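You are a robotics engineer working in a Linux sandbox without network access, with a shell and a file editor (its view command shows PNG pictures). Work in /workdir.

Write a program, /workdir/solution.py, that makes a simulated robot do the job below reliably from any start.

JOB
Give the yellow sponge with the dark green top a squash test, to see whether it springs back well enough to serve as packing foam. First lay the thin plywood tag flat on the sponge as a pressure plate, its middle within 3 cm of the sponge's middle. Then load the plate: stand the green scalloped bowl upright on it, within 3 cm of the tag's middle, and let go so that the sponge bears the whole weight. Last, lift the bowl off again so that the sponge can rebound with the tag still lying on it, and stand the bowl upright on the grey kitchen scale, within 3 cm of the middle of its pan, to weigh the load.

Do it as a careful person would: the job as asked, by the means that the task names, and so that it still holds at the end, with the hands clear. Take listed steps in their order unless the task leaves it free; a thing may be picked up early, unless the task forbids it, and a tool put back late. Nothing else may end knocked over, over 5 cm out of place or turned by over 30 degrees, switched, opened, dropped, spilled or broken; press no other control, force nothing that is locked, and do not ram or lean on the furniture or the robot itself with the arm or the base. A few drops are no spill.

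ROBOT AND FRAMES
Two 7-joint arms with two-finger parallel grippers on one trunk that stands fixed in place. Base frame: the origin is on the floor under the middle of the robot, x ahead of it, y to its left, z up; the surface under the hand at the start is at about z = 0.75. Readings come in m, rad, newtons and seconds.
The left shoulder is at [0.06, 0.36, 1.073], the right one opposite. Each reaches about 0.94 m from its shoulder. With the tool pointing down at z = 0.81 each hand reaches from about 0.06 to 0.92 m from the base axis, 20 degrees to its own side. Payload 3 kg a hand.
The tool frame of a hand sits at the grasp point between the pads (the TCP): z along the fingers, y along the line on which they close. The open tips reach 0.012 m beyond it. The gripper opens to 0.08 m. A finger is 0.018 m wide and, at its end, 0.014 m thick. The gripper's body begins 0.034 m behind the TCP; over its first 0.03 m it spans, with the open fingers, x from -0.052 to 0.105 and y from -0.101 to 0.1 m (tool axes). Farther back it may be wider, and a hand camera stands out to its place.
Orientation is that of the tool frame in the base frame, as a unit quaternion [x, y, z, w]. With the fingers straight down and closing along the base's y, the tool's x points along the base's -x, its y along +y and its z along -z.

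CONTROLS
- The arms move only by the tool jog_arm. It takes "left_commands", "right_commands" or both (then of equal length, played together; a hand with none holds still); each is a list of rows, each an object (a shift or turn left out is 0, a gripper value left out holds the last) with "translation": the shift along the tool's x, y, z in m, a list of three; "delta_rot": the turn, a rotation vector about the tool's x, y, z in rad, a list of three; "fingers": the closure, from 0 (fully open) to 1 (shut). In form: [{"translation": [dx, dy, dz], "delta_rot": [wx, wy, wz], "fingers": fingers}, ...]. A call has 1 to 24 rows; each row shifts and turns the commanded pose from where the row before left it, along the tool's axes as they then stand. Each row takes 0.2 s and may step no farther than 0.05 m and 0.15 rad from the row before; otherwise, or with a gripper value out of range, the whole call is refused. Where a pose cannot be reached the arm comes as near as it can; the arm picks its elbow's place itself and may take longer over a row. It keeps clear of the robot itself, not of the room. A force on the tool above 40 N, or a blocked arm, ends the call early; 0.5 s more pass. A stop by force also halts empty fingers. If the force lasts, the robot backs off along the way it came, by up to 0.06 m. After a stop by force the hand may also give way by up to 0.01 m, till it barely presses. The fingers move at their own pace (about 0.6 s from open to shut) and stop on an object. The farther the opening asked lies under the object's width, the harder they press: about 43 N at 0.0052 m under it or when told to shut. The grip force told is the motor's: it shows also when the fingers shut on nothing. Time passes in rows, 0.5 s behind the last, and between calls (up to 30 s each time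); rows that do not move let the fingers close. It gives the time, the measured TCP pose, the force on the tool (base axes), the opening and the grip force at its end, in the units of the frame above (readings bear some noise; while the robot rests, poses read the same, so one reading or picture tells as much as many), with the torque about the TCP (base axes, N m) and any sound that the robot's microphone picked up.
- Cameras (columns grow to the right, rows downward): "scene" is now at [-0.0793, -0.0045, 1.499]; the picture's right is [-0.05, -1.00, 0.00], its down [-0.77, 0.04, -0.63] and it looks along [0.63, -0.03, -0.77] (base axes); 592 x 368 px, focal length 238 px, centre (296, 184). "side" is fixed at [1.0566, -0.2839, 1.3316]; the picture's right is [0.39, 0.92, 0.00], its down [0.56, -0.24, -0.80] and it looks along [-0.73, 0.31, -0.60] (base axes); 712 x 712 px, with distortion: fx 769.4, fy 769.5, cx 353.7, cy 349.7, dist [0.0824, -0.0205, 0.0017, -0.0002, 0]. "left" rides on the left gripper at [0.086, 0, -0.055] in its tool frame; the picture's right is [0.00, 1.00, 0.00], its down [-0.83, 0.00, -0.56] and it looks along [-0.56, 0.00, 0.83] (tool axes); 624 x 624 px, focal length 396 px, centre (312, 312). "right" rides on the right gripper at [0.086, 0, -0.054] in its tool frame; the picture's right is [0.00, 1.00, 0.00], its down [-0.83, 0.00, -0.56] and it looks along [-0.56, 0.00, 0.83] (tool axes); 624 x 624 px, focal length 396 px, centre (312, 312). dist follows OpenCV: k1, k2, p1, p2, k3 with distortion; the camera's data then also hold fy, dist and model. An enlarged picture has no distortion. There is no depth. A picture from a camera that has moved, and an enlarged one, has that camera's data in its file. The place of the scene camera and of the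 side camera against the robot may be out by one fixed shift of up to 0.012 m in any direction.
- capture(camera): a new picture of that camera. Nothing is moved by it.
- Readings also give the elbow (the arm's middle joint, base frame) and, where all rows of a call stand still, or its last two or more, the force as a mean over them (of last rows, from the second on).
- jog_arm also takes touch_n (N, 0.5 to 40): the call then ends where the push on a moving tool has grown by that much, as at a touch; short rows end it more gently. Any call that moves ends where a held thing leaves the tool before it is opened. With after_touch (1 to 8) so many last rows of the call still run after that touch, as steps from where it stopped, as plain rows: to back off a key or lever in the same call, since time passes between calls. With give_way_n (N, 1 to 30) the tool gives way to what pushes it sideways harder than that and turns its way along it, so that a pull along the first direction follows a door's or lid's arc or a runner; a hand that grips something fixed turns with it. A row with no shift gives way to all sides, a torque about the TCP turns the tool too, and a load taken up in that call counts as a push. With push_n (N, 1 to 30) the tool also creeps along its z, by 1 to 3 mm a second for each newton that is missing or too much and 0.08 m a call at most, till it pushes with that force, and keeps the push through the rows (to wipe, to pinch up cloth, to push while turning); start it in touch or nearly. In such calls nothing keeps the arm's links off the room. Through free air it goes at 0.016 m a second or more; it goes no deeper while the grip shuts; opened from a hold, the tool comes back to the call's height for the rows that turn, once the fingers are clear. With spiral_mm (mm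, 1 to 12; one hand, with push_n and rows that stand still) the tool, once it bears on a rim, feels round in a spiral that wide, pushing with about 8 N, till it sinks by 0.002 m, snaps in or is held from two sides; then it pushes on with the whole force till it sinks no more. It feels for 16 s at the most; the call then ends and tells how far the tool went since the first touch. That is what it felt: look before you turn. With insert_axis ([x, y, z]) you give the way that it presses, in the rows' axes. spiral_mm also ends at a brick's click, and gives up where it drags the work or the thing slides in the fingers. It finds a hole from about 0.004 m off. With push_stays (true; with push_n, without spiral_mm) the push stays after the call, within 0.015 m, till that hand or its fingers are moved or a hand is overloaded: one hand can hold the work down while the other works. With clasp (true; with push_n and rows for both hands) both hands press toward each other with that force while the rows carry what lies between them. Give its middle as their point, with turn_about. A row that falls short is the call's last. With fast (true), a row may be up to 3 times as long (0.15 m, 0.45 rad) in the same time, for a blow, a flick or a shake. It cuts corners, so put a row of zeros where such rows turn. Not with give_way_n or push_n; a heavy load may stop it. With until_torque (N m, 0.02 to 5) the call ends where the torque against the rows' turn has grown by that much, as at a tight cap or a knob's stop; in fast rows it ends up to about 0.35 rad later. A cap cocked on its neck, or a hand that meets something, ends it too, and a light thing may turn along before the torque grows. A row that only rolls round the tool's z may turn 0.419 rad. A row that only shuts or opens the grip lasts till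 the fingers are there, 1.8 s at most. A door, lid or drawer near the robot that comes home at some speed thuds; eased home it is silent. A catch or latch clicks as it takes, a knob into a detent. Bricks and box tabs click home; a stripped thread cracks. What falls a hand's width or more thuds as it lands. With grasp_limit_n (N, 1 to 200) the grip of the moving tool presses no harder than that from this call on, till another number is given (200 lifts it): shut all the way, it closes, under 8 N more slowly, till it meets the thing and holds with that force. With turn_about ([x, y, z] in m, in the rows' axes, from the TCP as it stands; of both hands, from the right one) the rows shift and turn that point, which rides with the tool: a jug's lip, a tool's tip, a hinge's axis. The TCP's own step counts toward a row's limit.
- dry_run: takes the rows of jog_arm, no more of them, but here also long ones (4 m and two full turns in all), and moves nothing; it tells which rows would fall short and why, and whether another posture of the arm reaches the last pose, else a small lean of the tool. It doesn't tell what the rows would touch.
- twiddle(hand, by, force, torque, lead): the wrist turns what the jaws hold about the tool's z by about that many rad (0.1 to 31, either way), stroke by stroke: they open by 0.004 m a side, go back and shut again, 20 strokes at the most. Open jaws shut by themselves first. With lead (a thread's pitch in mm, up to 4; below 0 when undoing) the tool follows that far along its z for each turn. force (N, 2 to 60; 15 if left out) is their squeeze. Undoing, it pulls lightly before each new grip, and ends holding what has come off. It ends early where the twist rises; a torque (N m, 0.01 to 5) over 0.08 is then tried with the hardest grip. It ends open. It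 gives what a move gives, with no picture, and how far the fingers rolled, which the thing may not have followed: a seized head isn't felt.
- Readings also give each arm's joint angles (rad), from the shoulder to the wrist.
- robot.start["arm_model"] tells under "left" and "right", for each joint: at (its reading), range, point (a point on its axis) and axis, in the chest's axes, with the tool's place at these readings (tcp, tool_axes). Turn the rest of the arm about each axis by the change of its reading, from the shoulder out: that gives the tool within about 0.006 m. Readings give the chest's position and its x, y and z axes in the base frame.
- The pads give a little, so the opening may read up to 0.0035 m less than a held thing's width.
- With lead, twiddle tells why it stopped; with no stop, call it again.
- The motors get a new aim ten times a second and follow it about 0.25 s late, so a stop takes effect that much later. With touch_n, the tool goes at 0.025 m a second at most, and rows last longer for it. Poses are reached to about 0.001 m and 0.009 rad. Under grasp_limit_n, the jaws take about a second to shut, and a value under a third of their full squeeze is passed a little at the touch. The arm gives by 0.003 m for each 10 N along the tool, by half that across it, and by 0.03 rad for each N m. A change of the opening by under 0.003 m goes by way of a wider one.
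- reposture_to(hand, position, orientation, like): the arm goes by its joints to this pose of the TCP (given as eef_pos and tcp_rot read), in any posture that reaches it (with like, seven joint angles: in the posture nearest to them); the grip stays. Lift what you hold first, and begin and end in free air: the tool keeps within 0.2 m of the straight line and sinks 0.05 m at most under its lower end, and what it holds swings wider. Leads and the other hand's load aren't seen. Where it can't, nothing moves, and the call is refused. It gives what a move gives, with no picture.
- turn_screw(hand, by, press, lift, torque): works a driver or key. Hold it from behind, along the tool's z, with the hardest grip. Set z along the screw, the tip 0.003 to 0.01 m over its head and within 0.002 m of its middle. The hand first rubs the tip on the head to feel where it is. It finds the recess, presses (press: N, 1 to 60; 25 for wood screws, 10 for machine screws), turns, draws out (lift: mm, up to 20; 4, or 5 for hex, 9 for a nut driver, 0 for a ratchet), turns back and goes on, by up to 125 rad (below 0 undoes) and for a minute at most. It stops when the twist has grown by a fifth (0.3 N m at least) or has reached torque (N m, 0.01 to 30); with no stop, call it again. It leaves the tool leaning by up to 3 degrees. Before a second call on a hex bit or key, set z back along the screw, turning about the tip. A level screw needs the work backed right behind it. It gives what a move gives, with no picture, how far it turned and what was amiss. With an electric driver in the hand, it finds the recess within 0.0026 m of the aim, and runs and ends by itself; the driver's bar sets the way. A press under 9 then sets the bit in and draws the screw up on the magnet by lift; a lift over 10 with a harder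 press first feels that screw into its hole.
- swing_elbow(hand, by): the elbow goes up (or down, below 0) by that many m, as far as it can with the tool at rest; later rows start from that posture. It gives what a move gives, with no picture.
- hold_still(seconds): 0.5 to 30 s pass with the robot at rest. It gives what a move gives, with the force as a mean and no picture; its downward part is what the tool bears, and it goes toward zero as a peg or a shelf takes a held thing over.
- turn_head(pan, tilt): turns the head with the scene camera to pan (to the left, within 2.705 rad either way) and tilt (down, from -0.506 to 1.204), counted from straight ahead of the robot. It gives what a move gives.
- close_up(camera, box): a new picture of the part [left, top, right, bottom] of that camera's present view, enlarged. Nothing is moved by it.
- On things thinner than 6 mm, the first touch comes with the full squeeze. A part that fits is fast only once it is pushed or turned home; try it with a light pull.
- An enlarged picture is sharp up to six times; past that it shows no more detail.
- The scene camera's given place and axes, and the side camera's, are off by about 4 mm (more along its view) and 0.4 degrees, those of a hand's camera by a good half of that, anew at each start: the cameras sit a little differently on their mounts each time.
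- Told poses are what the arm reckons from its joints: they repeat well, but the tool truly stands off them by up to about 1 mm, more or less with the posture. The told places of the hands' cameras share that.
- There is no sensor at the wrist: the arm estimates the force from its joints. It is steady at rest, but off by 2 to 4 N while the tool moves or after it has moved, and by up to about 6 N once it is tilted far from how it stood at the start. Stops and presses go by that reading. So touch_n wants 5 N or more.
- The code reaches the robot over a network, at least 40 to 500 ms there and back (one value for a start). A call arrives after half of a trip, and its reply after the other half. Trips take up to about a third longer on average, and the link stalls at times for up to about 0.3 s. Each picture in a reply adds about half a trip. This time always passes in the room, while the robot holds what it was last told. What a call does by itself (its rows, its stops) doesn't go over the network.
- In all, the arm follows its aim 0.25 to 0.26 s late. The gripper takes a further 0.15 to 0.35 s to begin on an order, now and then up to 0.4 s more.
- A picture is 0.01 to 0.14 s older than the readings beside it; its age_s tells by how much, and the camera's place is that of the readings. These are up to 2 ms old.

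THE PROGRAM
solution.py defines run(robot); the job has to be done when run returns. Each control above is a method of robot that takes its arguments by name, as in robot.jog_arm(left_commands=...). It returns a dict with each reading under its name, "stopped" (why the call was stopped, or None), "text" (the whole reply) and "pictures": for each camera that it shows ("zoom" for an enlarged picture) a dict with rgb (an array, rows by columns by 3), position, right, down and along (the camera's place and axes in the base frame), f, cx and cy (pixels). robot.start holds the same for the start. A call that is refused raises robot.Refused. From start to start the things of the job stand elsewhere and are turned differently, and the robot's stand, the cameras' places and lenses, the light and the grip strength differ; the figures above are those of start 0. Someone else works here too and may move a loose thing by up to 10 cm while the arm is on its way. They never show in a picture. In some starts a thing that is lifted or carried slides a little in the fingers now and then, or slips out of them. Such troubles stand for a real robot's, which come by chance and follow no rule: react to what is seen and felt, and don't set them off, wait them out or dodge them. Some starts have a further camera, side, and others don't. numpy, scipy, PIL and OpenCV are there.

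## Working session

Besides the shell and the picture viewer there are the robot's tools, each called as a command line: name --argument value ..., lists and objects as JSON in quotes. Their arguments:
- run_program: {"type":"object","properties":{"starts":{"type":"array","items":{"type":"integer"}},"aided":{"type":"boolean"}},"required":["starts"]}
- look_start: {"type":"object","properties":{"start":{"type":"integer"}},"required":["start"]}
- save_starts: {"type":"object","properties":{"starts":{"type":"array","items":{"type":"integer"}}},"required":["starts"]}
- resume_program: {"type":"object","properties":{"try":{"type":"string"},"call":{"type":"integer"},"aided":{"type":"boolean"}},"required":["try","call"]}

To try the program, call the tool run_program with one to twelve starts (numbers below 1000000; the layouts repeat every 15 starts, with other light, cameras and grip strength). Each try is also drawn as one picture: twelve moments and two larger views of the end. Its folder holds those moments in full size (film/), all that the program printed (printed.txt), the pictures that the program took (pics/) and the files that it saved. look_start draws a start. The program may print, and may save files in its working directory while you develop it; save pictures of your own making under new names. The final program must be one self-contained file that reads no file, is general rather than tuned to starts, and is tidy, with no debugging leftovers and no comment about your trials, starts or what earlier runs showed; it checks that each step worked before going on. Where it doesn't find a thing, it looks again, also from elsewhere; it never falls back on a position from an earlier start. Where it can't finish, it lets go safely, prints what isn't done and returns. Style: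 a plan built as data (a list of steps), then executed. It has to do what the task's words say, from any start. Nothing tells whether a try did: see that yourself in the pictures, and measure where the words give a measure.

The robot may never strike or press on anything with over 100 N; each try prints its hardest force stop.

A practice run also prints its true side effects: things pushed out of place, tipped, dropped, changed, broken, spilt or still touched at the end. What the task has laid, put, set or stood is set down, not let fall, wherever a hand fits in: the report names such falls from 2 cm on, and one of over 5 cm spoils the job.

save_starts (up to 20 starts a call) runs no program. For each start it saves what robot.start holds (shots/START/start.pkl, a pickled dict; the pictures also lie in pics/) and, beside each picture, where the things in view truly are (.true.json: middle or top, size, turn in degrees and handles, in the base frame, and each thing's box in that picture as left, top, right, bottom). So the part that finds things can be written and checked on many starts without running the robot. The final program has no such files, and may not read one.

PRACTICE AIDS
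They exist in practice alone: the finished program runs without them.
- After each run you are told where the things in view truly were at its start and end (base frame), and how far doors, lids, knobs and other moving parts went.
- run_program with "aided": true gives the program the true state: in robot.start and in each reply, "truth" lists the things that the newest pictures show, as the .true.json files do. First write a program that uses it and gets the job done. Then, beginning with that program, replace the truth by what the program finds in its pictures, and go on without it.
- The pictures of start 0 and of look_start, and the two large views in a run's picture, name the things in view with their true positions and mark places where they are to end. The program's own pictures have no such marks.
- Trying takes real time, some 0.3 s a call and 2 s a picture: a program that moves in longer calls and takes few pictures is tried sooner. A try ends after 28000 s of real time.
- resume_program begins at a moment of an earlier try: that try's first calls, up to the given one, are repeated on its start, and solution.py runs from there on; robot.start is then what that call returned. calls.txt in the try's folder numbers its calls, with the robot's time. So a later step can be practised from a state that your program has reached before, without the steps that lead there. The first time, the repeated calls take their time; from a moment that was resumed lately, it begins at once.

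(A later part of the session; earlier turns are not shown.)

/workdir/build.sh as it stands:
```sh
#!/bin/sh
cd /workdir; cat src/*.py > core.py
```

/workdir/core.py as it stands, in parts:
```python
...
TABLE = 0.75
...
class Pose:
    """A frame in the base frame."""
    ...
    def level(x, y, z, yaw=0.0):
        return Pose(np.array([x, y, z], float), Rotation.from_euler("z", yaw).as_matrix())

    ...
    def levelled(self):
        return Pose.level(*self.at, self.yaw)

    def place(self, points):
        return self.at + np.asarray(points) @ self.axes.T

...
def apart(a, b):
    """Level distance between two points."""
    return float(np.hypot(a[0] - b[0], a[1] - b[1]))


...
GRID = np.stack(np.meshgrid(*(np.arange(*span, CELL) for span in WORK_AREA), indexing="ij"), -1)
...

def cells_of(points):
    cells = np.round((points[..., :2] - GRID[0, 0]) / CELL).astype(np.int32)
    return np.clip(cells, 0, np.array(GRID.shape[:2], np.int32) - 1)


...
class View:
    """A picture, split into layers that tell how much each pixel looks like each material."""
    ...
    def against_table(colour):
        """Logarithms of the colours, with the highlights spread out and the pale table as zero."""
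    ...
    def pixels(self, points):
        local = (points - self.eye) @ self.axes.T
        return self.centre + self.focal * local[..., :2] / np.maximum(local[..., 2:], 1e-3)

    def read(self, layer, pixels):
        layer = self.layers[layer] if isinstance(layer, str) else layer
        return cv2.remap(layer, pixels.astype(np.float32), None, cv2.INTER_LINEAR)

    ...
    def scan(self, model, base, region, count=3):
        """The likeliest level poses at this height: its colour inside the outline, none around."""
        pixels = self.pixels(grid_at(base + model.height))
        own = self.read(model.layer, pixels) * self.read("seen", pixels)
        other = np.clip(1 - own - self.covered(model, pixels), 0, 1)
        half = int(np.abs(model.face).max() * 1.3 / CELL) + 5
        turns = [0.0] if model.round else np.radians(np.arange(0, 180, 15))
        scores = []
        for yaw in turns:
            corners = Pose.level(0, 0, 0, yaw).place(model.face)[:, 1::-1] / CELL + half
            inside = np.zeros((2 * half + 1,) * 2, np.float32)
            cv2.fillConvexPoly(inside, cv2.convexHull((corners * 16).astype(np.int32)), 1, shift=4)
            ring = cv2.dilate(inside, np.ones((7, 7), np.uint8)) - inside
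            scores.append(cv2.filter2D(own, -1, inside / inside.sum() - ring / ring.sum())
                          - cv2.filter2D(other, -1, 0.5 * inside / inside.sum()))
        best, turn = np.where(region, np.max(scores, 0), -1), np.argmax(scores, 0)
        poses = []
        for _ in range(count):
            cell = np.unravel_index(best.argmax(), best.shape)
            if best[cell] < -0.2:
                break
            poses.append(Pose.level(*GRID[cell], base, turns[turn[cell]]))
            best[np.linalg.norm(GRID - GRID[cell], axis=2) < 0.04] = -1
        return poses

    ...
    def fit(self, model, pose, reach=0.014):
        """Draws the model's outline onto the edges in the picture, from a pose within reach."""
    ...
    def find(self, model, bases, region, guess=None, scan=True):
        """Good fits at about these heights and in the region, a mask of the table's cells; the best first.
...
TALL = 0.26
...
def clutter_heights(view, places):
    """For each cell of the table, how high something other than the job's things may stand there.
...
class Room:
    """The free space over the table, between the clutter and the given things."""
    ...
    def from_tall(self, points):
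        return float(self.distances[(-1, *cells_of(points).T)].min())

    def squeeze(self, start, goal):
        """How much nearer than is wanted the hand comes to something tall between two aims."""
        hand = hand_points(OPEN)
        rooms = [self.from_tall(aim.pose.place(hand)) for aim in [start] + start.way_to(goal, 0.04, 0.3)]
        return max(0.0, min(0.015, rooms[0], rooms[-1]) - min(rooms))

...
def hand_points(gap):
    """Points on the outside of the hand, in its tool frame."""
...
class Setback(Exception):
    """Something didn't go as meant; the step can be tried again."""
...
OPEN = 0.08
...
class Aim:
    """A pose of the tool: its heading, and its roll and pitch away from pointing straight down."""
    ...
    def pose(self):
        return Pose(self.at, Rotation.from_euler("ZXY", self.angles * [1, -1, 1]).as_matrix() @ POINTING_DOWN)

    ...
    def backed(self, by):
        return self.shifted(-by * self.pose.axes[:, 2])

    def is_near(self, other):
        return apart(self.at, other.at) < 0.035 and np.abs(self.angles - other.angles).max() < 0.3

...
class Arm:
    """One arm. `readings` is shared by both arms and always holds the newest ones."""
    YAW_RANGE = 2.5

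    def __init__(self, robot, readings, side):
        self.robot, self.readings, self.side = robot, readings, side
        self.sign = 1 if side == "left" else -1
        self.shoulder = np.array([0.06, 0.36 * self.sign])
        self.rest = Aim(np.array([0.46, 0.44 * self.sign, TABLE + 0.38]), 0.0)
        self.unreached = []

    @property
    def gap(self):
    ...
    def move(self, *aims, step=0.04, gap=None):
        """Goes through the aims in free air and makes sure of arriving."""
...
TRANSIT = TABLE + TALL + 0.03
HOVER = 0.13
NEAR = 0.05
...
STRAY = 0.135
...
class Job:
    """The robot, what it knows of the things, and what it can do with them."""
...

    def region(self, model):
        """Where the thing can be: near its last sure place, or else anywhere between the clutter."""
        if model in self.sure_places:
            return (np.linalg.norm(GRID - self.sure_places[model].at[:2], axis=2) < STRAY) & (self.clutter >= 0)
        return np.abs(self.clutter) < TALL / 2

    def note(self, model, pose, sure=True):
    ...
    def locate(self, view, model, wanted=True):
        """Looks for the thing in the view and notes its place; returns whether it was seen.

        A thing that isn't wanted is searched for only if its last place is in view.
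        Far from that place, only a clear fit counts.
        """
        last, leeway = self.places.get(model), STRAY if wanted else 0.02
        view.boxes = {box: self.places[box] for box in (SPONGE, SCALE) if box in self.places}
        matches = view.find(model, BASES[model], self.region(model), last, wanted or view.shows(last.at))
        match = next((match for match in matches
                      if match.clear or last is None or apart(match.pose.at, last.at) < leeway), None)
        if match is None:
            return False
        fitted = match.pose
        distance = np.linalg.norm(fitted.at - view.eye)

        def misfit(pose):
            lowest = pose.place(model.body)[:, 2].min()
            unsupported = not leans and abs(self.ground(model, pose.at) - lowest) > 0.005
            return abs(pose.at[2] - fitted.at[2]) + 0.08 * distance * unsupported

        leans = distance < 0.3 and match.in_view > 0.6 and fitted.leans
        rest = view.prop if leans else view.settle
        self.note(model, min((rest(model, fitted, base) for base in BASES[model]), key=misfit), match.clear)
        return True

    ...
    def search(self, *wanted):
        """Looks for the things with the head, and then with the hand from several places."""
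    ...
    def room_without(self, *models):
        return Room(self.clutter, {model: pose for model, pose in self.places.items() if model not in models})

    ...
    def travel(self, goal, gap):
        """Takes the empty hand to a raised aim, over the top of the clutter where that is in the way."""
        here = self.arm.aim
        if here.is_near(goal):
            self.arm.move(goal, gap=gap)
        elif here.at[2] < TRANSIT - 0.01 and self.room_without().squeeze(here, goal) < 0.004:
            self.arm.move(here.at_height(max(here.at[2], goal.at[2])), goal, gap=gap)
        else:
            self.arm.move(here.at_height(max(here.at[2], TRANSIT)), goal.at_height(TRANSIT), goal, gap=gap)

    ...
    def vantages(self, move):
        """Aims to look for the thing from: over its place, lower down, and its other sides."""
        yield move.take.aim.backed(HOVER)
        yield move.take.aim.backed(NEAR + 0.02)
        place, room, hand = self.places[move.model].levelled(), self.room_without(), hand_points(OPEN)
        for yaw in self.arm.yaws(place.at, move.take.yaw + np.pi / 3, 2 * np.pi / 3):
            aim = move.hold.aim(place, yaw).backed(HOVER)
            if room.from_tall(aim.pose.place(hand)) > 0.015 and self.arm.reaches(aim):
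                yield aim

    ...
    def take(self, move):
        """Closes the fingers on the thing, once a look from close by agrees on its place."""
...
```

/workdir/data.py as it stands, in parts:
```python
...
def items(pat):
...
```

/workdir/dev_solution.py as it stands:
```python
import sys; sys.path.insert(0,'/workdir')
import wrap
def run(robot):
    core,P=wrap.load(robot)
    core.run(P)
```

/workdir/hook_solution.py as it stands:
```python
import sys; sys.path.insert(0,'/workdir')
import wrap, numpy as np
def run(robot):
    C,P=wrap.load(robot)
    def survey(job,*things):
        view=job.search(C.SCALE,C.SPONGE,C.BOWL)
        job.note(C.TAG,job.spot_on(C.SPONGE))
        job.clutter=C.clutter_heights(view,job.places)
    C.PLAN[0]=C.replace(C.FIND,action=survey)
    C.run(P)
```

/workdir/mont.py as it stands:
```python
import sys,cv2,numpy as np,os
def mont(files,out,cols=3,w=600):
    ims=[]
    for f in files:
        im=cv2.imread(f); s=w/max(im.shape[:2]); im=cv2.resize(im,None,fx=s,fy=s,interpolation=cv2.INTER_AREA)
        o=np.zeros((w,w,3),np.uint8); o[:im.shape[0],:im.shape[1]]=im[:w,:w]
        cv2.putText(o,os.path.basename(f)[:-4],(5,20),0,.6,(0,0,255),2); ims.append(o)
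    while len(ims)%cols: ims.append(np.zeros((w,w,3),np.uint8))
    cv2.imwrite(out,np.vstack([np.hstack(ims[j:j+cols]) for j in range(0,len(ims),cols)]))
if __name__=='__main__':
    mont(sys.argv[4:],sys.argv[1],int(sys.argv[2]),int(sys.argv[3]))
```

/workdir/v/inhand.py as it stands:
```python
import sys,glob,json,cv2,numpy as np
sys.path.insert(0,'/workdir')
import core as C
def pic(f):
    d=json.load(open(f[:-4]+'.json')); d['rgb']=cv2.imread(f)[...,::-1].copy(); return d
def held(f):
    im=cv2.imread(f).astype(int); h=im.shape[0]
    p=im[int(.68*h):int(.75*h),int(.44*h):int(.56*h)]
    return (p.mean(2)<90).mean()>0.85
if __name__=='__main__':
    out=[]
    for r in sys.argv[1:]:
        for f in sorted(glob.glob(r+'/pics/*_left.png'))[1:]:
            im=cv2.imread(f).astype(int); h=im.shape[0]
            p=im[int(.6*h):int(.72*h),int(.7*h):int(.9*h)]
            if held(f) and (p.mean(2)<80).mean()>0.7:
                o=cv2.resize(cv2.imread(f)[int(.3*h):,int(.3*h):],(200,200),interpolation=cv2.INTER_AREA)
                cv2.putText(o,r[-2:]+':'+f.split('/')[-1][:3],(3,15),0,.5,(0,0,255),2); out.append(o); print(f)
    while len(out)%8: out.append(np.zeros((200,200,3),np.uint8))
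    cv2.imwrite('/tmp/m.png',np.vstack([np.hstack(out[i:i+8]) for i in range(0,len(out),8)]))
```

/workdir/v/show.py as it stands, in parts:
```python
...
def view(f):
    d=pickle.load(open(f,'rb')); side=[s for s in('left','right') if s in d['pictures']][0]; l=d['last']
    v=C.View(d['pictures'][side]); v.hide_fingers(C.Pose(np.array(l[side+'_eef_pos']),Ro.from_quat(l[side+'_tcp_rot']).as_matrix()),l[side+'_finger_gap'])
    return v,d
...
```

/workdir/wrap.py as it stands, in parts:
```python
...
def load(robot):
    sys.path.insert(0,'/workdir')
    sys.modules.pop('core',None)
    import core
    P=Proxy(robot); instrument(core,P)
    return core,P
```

```bash
cd /workdir; cat > v/rooms.py <<'E'
import sys,glob,re,pickle,numpy as np
sys.path.insert(0,'/workdir')
import core as C
M={m.name:m for m in (C.SCALE,C.SPONGE,C.TAG,C.BOWL)}
out=[];hov=[]
for f in sorted(glob.glob('runs/*/log.txt')):
    txt=open(f).read()
    if int(f[5:8])<14 or '## done: find' not in txt: continue
    L=txt.splitlines(); places={}; clutter=None; ov=None; state=None; err=0
    for l in L:
        m=re.match(r' +see (\w+) True (\[.*?\]) yaw (-?\d+) tilt (\d+)(?: err ([\d.]+))?',l)
        if m:
            places[M[m[1]]]=C.Pose.level(*eval(m[2]),np.radians(int(m[3])))
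            if m[1]=='tag': err=float(m[5] or 0)
        m=re.match(r' *(\d+) t=.* close_u',l)
        if m and clutter is None: ov=f[:-7]+'%03d.pkl'%int(m[1])
        if '## done: find' in l and clutter is None:
            try: clutter=C.clutter_heights(C.View(pickle.load(open(ov,'rb'))['pictures']['zoom']),places)
            except Exception as e: break
        m=re.search(r'jog_arm (\S+) [lr](\[.*?\]) yaw=(-?\d+) gap=([\d.]+)',l)
        if m and clutter is not None and re.search(r'(sight|approach|free_tag|slide_tag)/(travel/)?(move|land/feel)$|free_tag$',m[1]):
            a=C.Aim(np.array(eval(m[2])),np.radians(int(m[3])))
            if 'sight' in m[1] and float(m[4])<.05: continue
            r=C.Room(clutter,{}).from_tall(a.pose.place(C.hand_points(float(m[4]))))
            (out if 'free_tag' in m[1] or 'slide_tag' in m[1] else hov).append((round(r,3),f[5:-8].replace('start',''),'FALSE' if err>30 else ''))
for n,x in (('stroke',out),('hover',hov)):
    w={}
    for r,k,e in x: w[k+e]=min(w.get(k+e,1),r)
    print(n,len(x),sorted((r,k) for k,r in w.items())[:16])
E
time python v/rooms.py
```

```text
stroke 676 [(-0.109, '033_5FALSE'), (-0.074, '040_5FALSE'), (-0.022, '016_10'), (-0.017, '027_5'), (-0.01, '015_10'), (-0.006, '016_6'), (0.002, '026_8'), (0.024, '016_4'), (0.026, '026_5'), (0.026, '033_5'), (0.036, '027_12'), (0.048, '026_11'), (0.053, '017_0'), (0.063, '015_4'), (0.074, '029_10493'), (0.085, '014_10')]
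hover 520 [(-0.103, '014_4FALSE'), (-0.086, '033_5FALSE'), (-0.078, '037_5FALSE'), (-0.066, '040_5FALSE'), (-0.029, '026_5'), (-0.029, '033_5'), (-0.024, '027_5'), (-0.018, '015_10'), (-0.013, '017_3'), (-0.007, '041_10493'), (-0.006, '016_10'), (-0.006, '017_8'), (-0.006, '021_8046'), (0.003, '026_8'), (0.009, '014_10'), (0.018, '015_4FALSE')]
real	0m18.048s
user	0m17.594s
sys	0m0.331s
```

```bash
cd /workdir; cmp solution.py solution_v5.py.txt && echo "solution.py is v5"; python - <<'E'
p='src/e_job.py'; s=open(p).read()
def rep(old,new):
    global s
    assert s.count(old)==1,(s.count(old),old)
    s=s.replace(old,new)
rep('''    def region(self, model):
        """Where the thing can be: near its last sure place, or else anywhere between the clutter."""
        if model in self.sure_places:
            return (np.linalg.norm(GRID - self.sure_places[model].at[:2], axis=2) < STRAY) & (self.clutter >= 0)
        return np.abs(self.clutter) < TALL / 2
''','''    def region(self, view, model):
        """Where the thing can be: near its last sure place, or else between the clutter and within reach.

        Without a sure place, what the view shows only at a grazing angle is left out.
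        """
        if model in self.sure_places:
            return cells_near(self.sure_places[model].at, STRAY) & (self.clutter >= 0)
        in_reach = np.any([cells_near(arm.shoulder, arm.REACH) for arm in self.arms], 0)
        return (np.abs(self.clutter) < TALL / 2) & in_reach & cells_near(view.eye, 1.7 * (view.eye[2] - TABLE))
''')
rep("self.region(model), last","self.region(view, model), last")
rep('''        """Takes the empty hand to a raised aim, over the top of the clutter where that is in the way."""
        here = self.arm.aim
        if here.is_near(goal):
            self.arm.move(goal, gap=gap)
        elif here.at[2] < TRANSIT - 0.01 and self.room_without().squeeze(here, goal) < 0.004:
''','''        """Takes the empty hand to a raised aim, over the top of the clutter where that is in the way."""
        here, room = self.arm.aim, self.room_without()
        if goal.at[2] < TRANSIT - 0.01 and room.bars(goal, gap):
            raise Setback("the clutter leaves no room for the hand")
        if here.is_near(goal):
            self.arm.move(goal, gap=gap)
        elif here.at[2] < TRANSIT - 0.01 and room.squeeze(here, goal) < 0.004:
''')
rep('''        yield move.take.aim.backed(HOVER)
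        yield move.take.aim.backed(NEAR + 0.02)
        place, room, hand = self.places[move.model].levelled(), self.room_without(), hand_points(OPEN)
''','''        place, room, hand = self.places[move.model].levelled(), self.room_without(), hand_points(OPEN)
        for aim in (move.take.aim.backed(HOVER), move.take.aim.backed(NEAR + 0.02)):
            if not room.bars(aim, move.hold.opening):
                yield aim
''')
open(p,'w').write(s)

p='src/c_room.py'; s=open(p).read()
rep('''    def squeeze(self, start, goal):''','''    def bars(self, aim, gap):
        """Whether the hand would be deeper in tall clutter than the map's generous outlines can account for."""
        return self.from_tall(aim.pose.place(hand_points(gap))) < -0.035

    def squeeze(self, start, goal):''')
open(p,'w').write(s)

p='src/d_arm.py'; s=open(p).read()
rep("    YAW_RANGE = 2.5\n","    YAW_RANGE = 2.5\n    REACH = 0.83\n")
open(p,'w').write(s)

p='src/b_vision.py'; s=open(p).read()
rep('''def cells_of(points):''','''def cells_near(point, distance):
    return np.linalg.norm(GRID - point[:2], axis=2) < distance


def cells_of(points):''')
rep("best[np.linalg.norm(GRID - GRID[cell], axis=2) < 0.04] = -1","best[cells_near(GRID[cell], 0.04)] = -1")
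open(p,'w').write(s)
E
./build.sh; awk 'length>115{print FILENAME": "FNR}' core.py; diff solution_v5.py.txt core.py
cat > v/first.py <<'E'
import sys,glob,importlib.util,numpy as np
sys.path.insert(0,'/workdir'); sys.path.insert(0,'/workdir/v')
import core as N
from inhand import pic
import shutil; shutil.copy('/workdir/solution_v5.py.txt','/tmp/old5.py'); sys.path.insert(0,'/tmp'); import old5 as O
class R: start={}
n=0; worst=0; far=0; steep=0
for r in sorted(glob.glob('runs/0[12]*')):
    if 'import wrap' in open(r+'/solution.py').read() or int(r[5:8])<18: continue
    z=sorted(glob.glob(r+'/pics/*_zoom.png'))
    if not z: continue
    res=[]
    for C in (O,N):
        job=C.Job(R); v=C.View(pic(z[0]))
        res.append([job.places[m].at if job.locate(v,m) else np.full(3,9.) for m in (C.SCALE,C.SPONGE,C.TAG,C.BOWL)])
    d=np.abs(np.array(res[0])-res[1]).max(); n+=1; worst=max(worst,d)
    if d>1e-4 or np.max(res[1])>8: print(r,d,np.round(res,3))
    for a in res[1]:
        far=max(far,min(np.hypot(a[0]-.06,a[1]-s*.36) for s in(1,-1))); steep=max(steep,N.apart(a,v.eye)/(v.eye[2]-.75))
print(n,'overviews; largest change',worst,'farthest from a shoulder',far,'flattest view',steep)
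E
time python v/first.py
```

```text
solution.py is v5
128a129,132
> def cells_near(point, distance):
>     return np.linalg.norm(GRID - point[:2], axis=2) < distance
> 
> 
270c274
<             best[np.linalg.norm(GRID - GRID[cell], axis=2) < 0.04] = -1
---
>             best[cells_near(GRID[cell], 0.04)] = -1
459a464,467
>     def bars(self, aim, gap):
>         """Whether the hand would be deeper in tall clutter than the map's generous outlines can account for."""
>         return self.from_tall(aim.pose.place(hand_points(gap))) < -0.035
> 
545a554
>     REACH = 0.83
730a740
>         self.drags_left = 3
742,743c752,756
<     def region(self, model):
<         """Where the thing can be: near its last sure place, or else anywhere between the clutter."""
---
>     def region(self, view, model):
>         """Where the thing can be: near its last sure place, or else between the clutter and within reach.
> 
>         Without a sure place, what the view shows only at a grazing angle is left out.
>         """
745,746c758,760
<             return (np.linalg.norm(GRID - self.sure_places[model].at[:2], axis=2) < STRAY) & (self.clutter >= 0)
<         return np.abs(self.clutter) < TALL / 2
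---
>             return cells_near(self.sure_places[model].at, STRAY) & (self.clutter >= 0)
>         in_reach = np.any([cells_near(arm.shoulder, arm.REACH) for arm in self.arms], 0)
>         return (np.abs(self.clutter) < TALL / 2) & in_reach & cells_near(view.eye, 1.7 * (view.eye[2] - TABLE))
761c775
<         matches = view.find(model, BASES[model], self.region(model), last, wanted or view.shows(last.at))
---
>         matches = view.find(model, BASES[model], self.region(view, model), last, wanted or view.shows(last.at))
901c915,917
<         here = self.arm.aim
---
>         here, room = self.arm.aim, self.room_without()
>         if goal.at[2] < TRANSIT - 0.01 and room.bars(goal, gap):
>             raise Setback("the clutter leaves no room for the hand")
904c920
<         elif here.at[2] < TRANSIT - 0.01 and self.room_without().squeeze(here, goal) < 0.004:
---
>         elif here.at[2] < TRANSIT - 0.01 and room.squeeze(here, goal) < 0.004:
979a996,1022
>     def tag_is_snagged(self):
>         """Whether the tag leans on top of the sponge, as it does when the sponge's edge holds its low end."""
>         return self.places[TAG].leans and apart(self.places[TAG].at, self.places[SPONGE].at) < 0.025
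> 
>     def unsnag_tag(self):
>         """Presses the tag flat with the shut fingertips and draws its low end off the sponge's edge.
> 
>         The sponge may come along a little, so the number of such drags is limited.
>         """
>         if not self.drags_left:
>             raise Setback("the tag stays snagged on the sponge")
>         self.drags_left -= 1
>         pose, room, shut = self.places[TAG], self.room_without(TAG, SPONGE), hand_points(0.0)
>         flat = Pose.level(*pose.at[:2], self.ground(TAG, pose.at), pose.yaw)
>         uphill = -pose.axes[:, 2] * [1, 1, 0] / np.sin(pose.tilt)
>         at = flat.at + 0.005 * uphill + (TAG.height + TIP + self.touch_offset - 0.002) * UP
>         start = max((Aim(at, yaw) for yaw in self.arm.yaws(at, pose.yaw, np.pi / 6)),
>                     key=lambda aim: min(room.around(aim.pose.place(shut)), 0.03) - 0.008 * self.arm.strain(aim))
>         self.travel(start.raised(HOVER), 0.0)
>         self.arm.move(start.raised(0.035))
>         self.arm.feel(start, 0.003)
>         if self.arm.aim.at[2] > at[2] + 0.004:
>             raise Setback("the tag doesn't give way under the fingertips")
>         self.arm.move(start, start.shifted(0.026 * uphill), step=0.003)
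>         self.note(TAG, replace(flat, at=flat.at + 0.026 * uphill))
>         self.draw_back()
> 
984,985d1026
<         yield move.take.aim.backed(HOVER)
<         yield move.take.aim.backed(NEAR + 0.02)
986a1028,1030
>         for aim in (move.take.aim.backed(HOVER), move.take.aim.backed(NEAR + 0.02)):
>             if not room.bars(aim, move.hold.opening):
>                 yield aim
1008c1052,1055
<             if model is TAG and self.tag_is_caught(spot):
---
>             if model is TAG and self.tag_is_snagged():
>                 self.unsnag_tag()
>                 seen_from.clear()
>             elif model is TAG and self.tag_is_caught(spot):
runs/023_start599 0.0 [[[ 0.61  -0.143  0.75 ]
  [ 0.364 -0.107  0.75 ]
  [ 9.     9.     9.   ]
  [ 0.595  0.188  0.75 ]]

 [[ 0.61  -0.143  0.75 ]
  [ 0.364 -0.107  0.75 ]
  [ 9.     9.     9.   ]
  [ 0.595  0.188  0.75 ]]]
runs/028_start10676 8.996411517724923 [[[ 9.29e-01  4.00e-03  7.50e-01]
  [ 3.82e-01 -1.35e-01  7.50e-01]
  [ 3.41e-01  1.38e-01  7.50e-01]
  [ 5.84e-01  1.41e-01  7.50e-01]]

 [[ 9.00e+00  9.00e+00  9.00e+00]
  [ 3.82e-01 -1.35e-01  7.50e-01]
  [ 3.41e-01  1.38e-01  7.50e-01]
  [ 5.84e-01  1.41e-01  7.50e-01]]]
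52 overviews; largest change 8.996411517724923 farthest from a shoulder 12.432747081799741 flattest view 17.1010679902003
real	0m59.922s
user	0m59.682s
sys	0m0.088s
```

```bash
cd /workdir; cat runs/028_start10676/printed.txt; ls runs/028_start10676/pics/*.png | sed 's#.*/##' | tr '\n' ' '; python mont.py /tmp/m.png 2 700 $(ls runs/028_start10676/pics/*_zoom.png | head -2)
```

```text
done: find the four things
setback: the tag slipped out of the fingers
done: lay the tag on the sponge
setback: the bowl has moved
done: stand the bowl on the tag
done: let the sponge bear the bowl
done: stand the bowl on the scale
done: see that the tag still lies on the sponge
done: take the hands clear
000_left.png 000_right.png 000_scene.png 000_side.png 005_scene.png 006_zoom.png 010_left.png 013_left.png 027_left.png 030_left.png 039_left.png 045_left.png 049_left.png 052_left.png 057_left.png 060_left.png 068_left.png 075_left.png 078_left.png 081_left.png 084_left.png 092_left.png 099_left.png 103_left.png 
```

View /tmp/m.png

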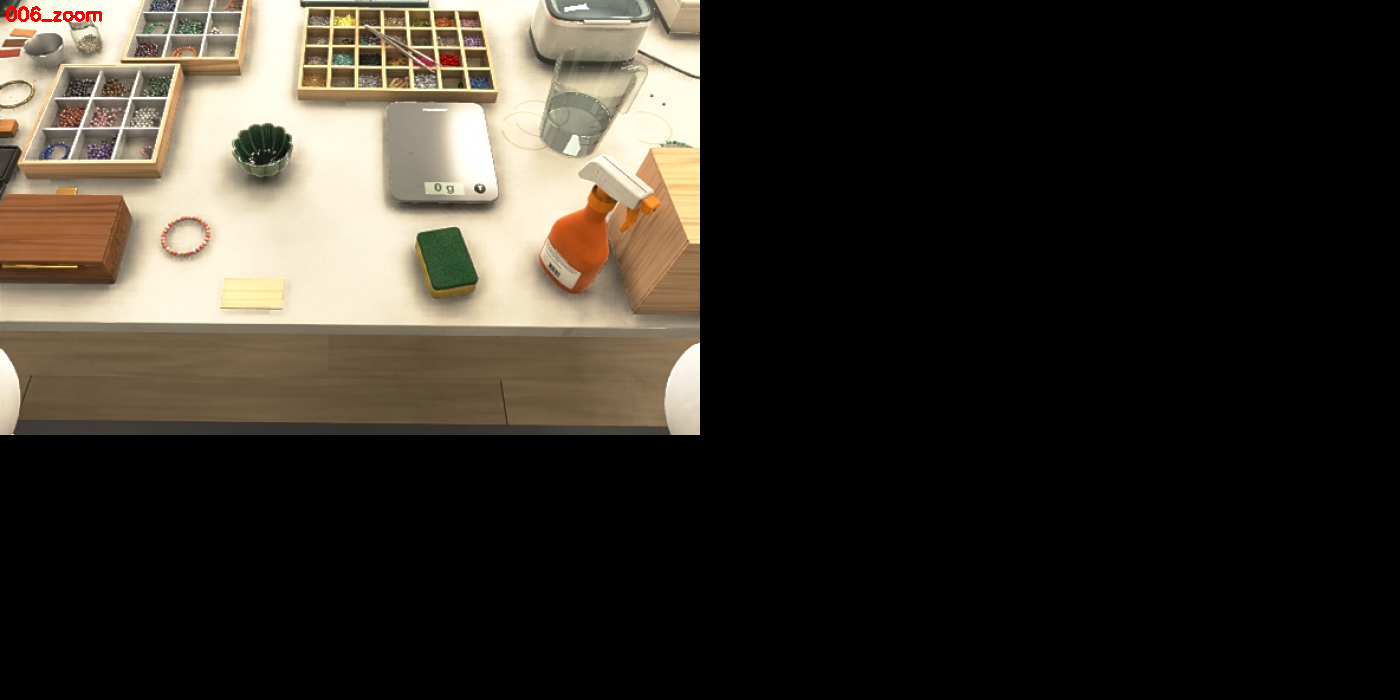

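```bash
cd /workdir; cat > v/sc.py <<'E'
import sys,glob,cv2,numpy as np
sys.path.insert(0,'/workdir'); sys.path.insert(0,'/workdir/v')
import core as C
from inhand import pic
np.set_printoptions(precision=3,suppress=True)
p=pic('runs/028_start10676/pics/006_zoom.png'); v=C.View(p)
for d in v.scan(C.DISPLAY,.75,True,8):
    m=v.fit(C.DISPLAY,d,reach=0.006); print('display',d.at,round(np.degrees(d.yaw)),'->',m.pose.at,round(np.degrees(m.pose.yaw)),'%.2f %.2f'%(m.in_view,m.support))
m=v.fit(C.SCALE,C.Pose.level(.6,-.15,.75,0)); print('from truth',m.pose.at,m.in_view,m.support,m.hold,m.good)
u=v.pixels(np.array([[.514,-.15,.768]]))[0].astype(int)
col=v.layers['colour']; r,g,b=cv2.split(v.against_table(col)); sl=(slice(u[1]-8,u[1]+9),slice(u[0]-22,u[0]+23))
print('display layer mean',v.layers['display'][sl].mean(),'green',np.percentile((g-r)[sl],[25,50,75]),'yellow',np.percentile((g-b)[sl],[25,50,75]),'light',np.median(v.layers['light'][sl]))
for f in ('010','013','027','057'):
    w=C.View(pic(f'runs/028_start10676/pics/{f}_left.png')); ms=w.find(C.SCALE,(.75,),C.cells_near(np.array([.6,-.15]),.2)); print(f,[(m.pose.at,round(m.support,2),round(m.in_view,2)) for m in ms[:1]])
E
python v/sc.py
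```

```text
display [ 0.62  -0.468  0.75 ] 105 -> [ 0.616 -0.466  0.745] 111 1.00 0.38
display [0.832 0.016 0.75 ] 165 -> [0.83  0.016 0.751] 162 1.00 0.88
display [0.7   0.132 0.75 ] 105 -> [0.693 0.124 0.742] 87 1.00 0.25
display [ 0.66  -0.472  0.75 ] 60 -> [ 0.661 -0.462  0.746] 58 1.00 0.40
display [0.704 0.18  0.75 ] 105 -> [0.713 0.182 0.761] 109 1.00 0.12
display [0.748 0.152 0.75 ] 0 -> [0.749 0.143 0.752] -6 1.00 0.17
display [0.556 0.136 0.75 ] 15 -> [0.556 0.137 0.752] 14 1.00 0.70
display [0.788 0.148 0.75 ] 30 -> [0.79  0.144 0.752] 22 1.00 0.28
from truth [ 0.599 -0.144  0.757] 1.0 0.8125 0.3412351316096168 True
display layer mean 0.26510653 green [0.022 0.039 0.063] yellow [-0.025 -0.001  0.024] light -0.111601196
010 []
013 []
027 [(array([ 0.602, -0.149,  0.75 ]), np.float64(0.97), np.float64(0.84))]
057 [(array([ 0.6  , -0.156,  0.748]), np.float64(0.81), np.float64(0.92))]
```

```bash
cd /workdir; mkdir -p src_v6; cp src/* src_v6/; cp hook_solution.py solution.py
```

```text
(no output)
```

resume_program --try "033_start5" --call 128 --aided true

```text
start 5: the program ran to its end; ended at 266 s after 73 calls; force stops 0; side effects: none; picture: runs/042_start5/film.png
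truly, at the start (base frame, m): plywood gift tag middle [0.632, 0.14, 0.751], turned 90.0 degrees; sponge middle [0.46, 0.126, 0.766]; green scalloped bowl middle [0.624, 0.273, 0.775], turned -96.0 degrees; kitchen scale pan top [0.618, -0.1, 0.768], turned -90.0 degrees; kitchen scale middle [0.6, -0.1, 0.759], turned -90.0 degrees; kitchen scale tare button middle [0.514, -0.155, 0.769], slid to -0.0 (shut 0.0, open 0.002); pink bead strand middle [0.573, 0.382, 0.759]; measuring jug middle [0.65, -0.34, 0.822], turned -70.0 degrees; green bead strand middle [0.746, -0.133, 0.758]; beaded wire bangle middle [0.43, 0.29, 0.753], turned 90.0 degrees; green bead strand middle [0.757, -0.149, 0.756]; peach bead strand middle [0.756, -0.052, 0.759]; jewellery box lid middle [0.405, 0.46, 0.806], turned to -0.0 degrees (shut 0.0, open 100.0); peach bead strand middle [0.758, -0.042, 0.757]; peach bead strand middle [0.763, -0.035, 0.757]; glue remover spray trigger middle [0.343, -0.28, 0.93], turned to -0.0 degrees (shut 0.0, open 20.0)
truly, at the end (base frame, m): plywood gift tag middle [0.468, 0.127, 0.784], turned 66.0 degrees; sponge middle [0.464, 0.129, 0.766]; green scalloped bowl middle [0.62, -0.101, 0.793], turned -90.0 degrees; kitchen scale pan top [0.618, -0.1, 0.768], turned -90.0 degrees; toggles drawer middle [0.389, -0.399, 0.884], slid to 0.0 (shut 0.0, open 0.11); steel hoops drawer middle [0.389, -0.506, 0.884], slid to 0.0 (shut 0.0, open 0.11); glue remover spray trigger middle [0.343, -0.28, 0.93], turned to -0.0 degrees (shut 0.0, open 20.0); star charms drawer middle [0.389, -0.614, 0.884], slid to 0.0 (shut 0.0, open 0.11); findings chest middle [0.385, -0.56, 0.837], turned 90.0 degrees; jewellery box lid middle [0.405, 0.46, 0.806],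 turned to -0.0 degrees (shut 0.0, open 100.0); glue remover spray middle [0.37, -0.265, 0.862], turned 30.0 degrees; repairs drawer middle [0.389, -0.399, 0.772], slid to 0.0 (shut 0.0, open 0.11); walnut jewellery box middle [0.405, 0.46, 0.775], turned 90.0 degrees; measuring jug middle [0.65, -0.34, 0.822], turned -70.0 degrees; pink bead strand middle [0.573, 0.382, 0.759]; blue bead strand middle [0.581, 0.527, 0.76]
truly, parts that move: kitchen scale tare button slides from 0 (shut) to 2 (open) mm: -0 at the start, -0 to -0 on the way, -0 at the end; jewellery box lid turns from 0 (shut) to 100 (open) degrees: -0 at the start, -0 to -0 on the way, -0 at the end; glue remover spray trigger turns from 0 (shut) to 20 (open) degrees: -0 at the start, -0 to -0 on the way, -0 at the end; toggles drawer slides from 0 (shut) to 110 (open) mm: 0 at the start, 0 to 0 on the way, 0 at the end; steel hoops drawer slides from 0 (shut) to 110 (open) mm: 0 at the start, 0 to 0 on the way, 0 at the end; star charms drawer slides from 0 (shut) to 110 (open) mm: 0 at the start, 0 to 0 on the way, 0 at the end; repairs drawer slides from 0 (shut) to 110 (open) mm: 0 at the start, 0 to 0 on the way, 0 at the end; wood beads drawer slides from 0 (shut) to 110 (open) mm: 0 at the start, 0 to 0 on the way, 0 at the end
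t=182 unsnag
```

```bash
cd /workdir; cp dev_solution.py solution.py
```

```text
(no output)
```

run_program --starts '[10676]' --aided true

```text
start 10676: the program ran to its end; ended at 118 s after 88 calls; force stops 0; side effects: none; picture: runs/043_start10676/film.png
truly, at the start (base frame, m): plywood gift tag middle [0.336, 0.13, 0.751], turned 90.0 degrees; sponge middle [0.381, -0.14, 0.766]; green scalloped bowl middle [0.573, 0.135, 0.775], turned -78.0 degrees; kitchen scale pan top [0.618, -0.15, 0.768], turned -90.0 degrees; glue remover spray trigger middle [0.343, -0.33, 0.93], turned to -0.0 degrees (shut 0.0, open 20.0); measuring jug middle [0.65, -0.39, 0.822], turned -70.0 degrees; toggles drawer middle [0.389, -0.449, 0.884], slid to 0.0 (shut 0.0, open 0.11); glue remover spray middle [0.37, -0.315, 0.862], turned 30.0 degrees; kitchen scale tare button middle [0.514, -0.205, 0.769], slid to -0.0 (shut 0.0, open 0.002); wood beads drawer middle [0.389, -0.449, 0.828], slid to 0.0 (shut 0.0, open 0.11); pink bead strand middle [0.573, 0.332, 0.759]; kitchen scale middle [0.6, -0.15, 0.759], turned -90.0 degrees; beaded wire bangle middle [0.43, 0.24, 0.753], turned 90.0 degrees; jewellery box lid middle [0.405, 0.41, 0.806], turned to -0.0 degrees (shut 0.0, open 100.0); repairs drawer middle [0.389, -0.449, 0.772], slid to 0.0 (shut 0.0, open 0.11); brass wire drawer middle [0.389, -0.556, 0.828], slid to 0.0 (shut 0.0, open 0.11)
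truly, at the end (base frame, m): plywood gift tag middle [0.394, -0.139, 0.784], turned 58.0 degrees; sponge middle [0.382, -0.139, 0.766]; green scalloped bowl middle [0.618, -0.15, 0.793], turned -68.0 degrees; kitchen scale pan top [0.618, -0.15, 0.768], turned -90.0 degrees; toggles drawer middle [0.389, -0.449, 0.884], slid to 0.0 (shut 0.0, open 0.11); glue remover spray trigger middle [0.343, -0.33, 0.93], turned to -0.0 degrees (shut 0.0, open 20.0); steel hoops drawer middle [0.389, -0.556, 0.884], slid to 0.0 (shut 0.0, open 0.11); wood beads drawer middle [0.389, -0.449, 0.828], slid to 0.0 (shut 0.0, open 0.11); jewellery box lid middle [0.405, 0.41, 0.806], turned to -0.0 degrees (shut 0.0, open 100.0); brass wire drawer middle [0.389, -0.556, 0.828], slid to 0.0 (shut 0.0, open 0.11); glue remover spray middle [0.37, -0.315, 0.862], turned 30.0 degrees; star charms drawer middle [0.389, -0.664, 0.884], slid to 0.0 (shut 0.0, open 0.11); findings chest middle [0.385, -0.61, 0.837], turned 90.0 degrees; repairs drawer middle [0.389, -0.449, 0.772], slid to 0.0 (shut 0.0, open 0.11); walnut jewellery box middle [0.405, 0.41, 0.775], turned 90.0 degrees; measuring jug middle [0.65, -0.39, 0.822], turned -70.0 degrees
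truly, parts that move: glue remover spray trigger turns from 0 (shut) to 20 (open) degrees: -0 at the start, -0 to -0 on the way, -0 at the end; toggles drawer slides from 0 (shut) to 110 (open) mm: 0 at the start, 0 to 0 on the way, 0 at the end; kitchen scale tare button slides from 0 (shut) to 2 (open) mm: -0 at the start, -0 to -0 on the way, -0 at the end; wood beads drawer slides from 0 (shut) to 110 (open) mm: 0 at the start, 0 to 0 on the way, 0 at the end; jewellery box lid turns from 0 (shut) to 100 (open) degrees: -0 at the start, -0 to -0 on the way, -0 at the end; repairs drawer slides from 0 (shut) to 110 (open) mm: 0 at the start, 0 to 0 on the way, 0 at the end; brass wire drawer slides from 0 (shut) to 110 (open) mm: 0 at the start, 0 to 0 on the way, 0 at the end; tags drawer slides from 0 (shut) to 110 (open) mm: 0 at the start, 0 to 0 on the way, 0 at the end
t=32 tag slipped out of the fingers
```

```bash
cd /workdir; cp solution_v5.py.txt solution.py; r=$(ls runs | tail -1); grep -E "see scale|done: find" runs/$r/log.txt | head -5
```

```text
      see scale False
      see scale False
      see scale True [0.5993, -0.1479, 0.75] yaw 0 tilt 0 err 2.2
## done: find the four things
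      see scale True [0.6063, -0.149, 0.75] yaw 0 tilt 0 err 6.3
```

```bash
cd /workdir && ./build.sh; cp core.py solution.py && wc -l solution.py && python -m py_compile solution.py && grep -n "open(\|truth\|pickle\|np.load\|imread" solution.py | head; ls runs | tail -5
```

```text
1289 solution.py
039_start5
040_start5
041_start10493
042_start5
043_start10676
```

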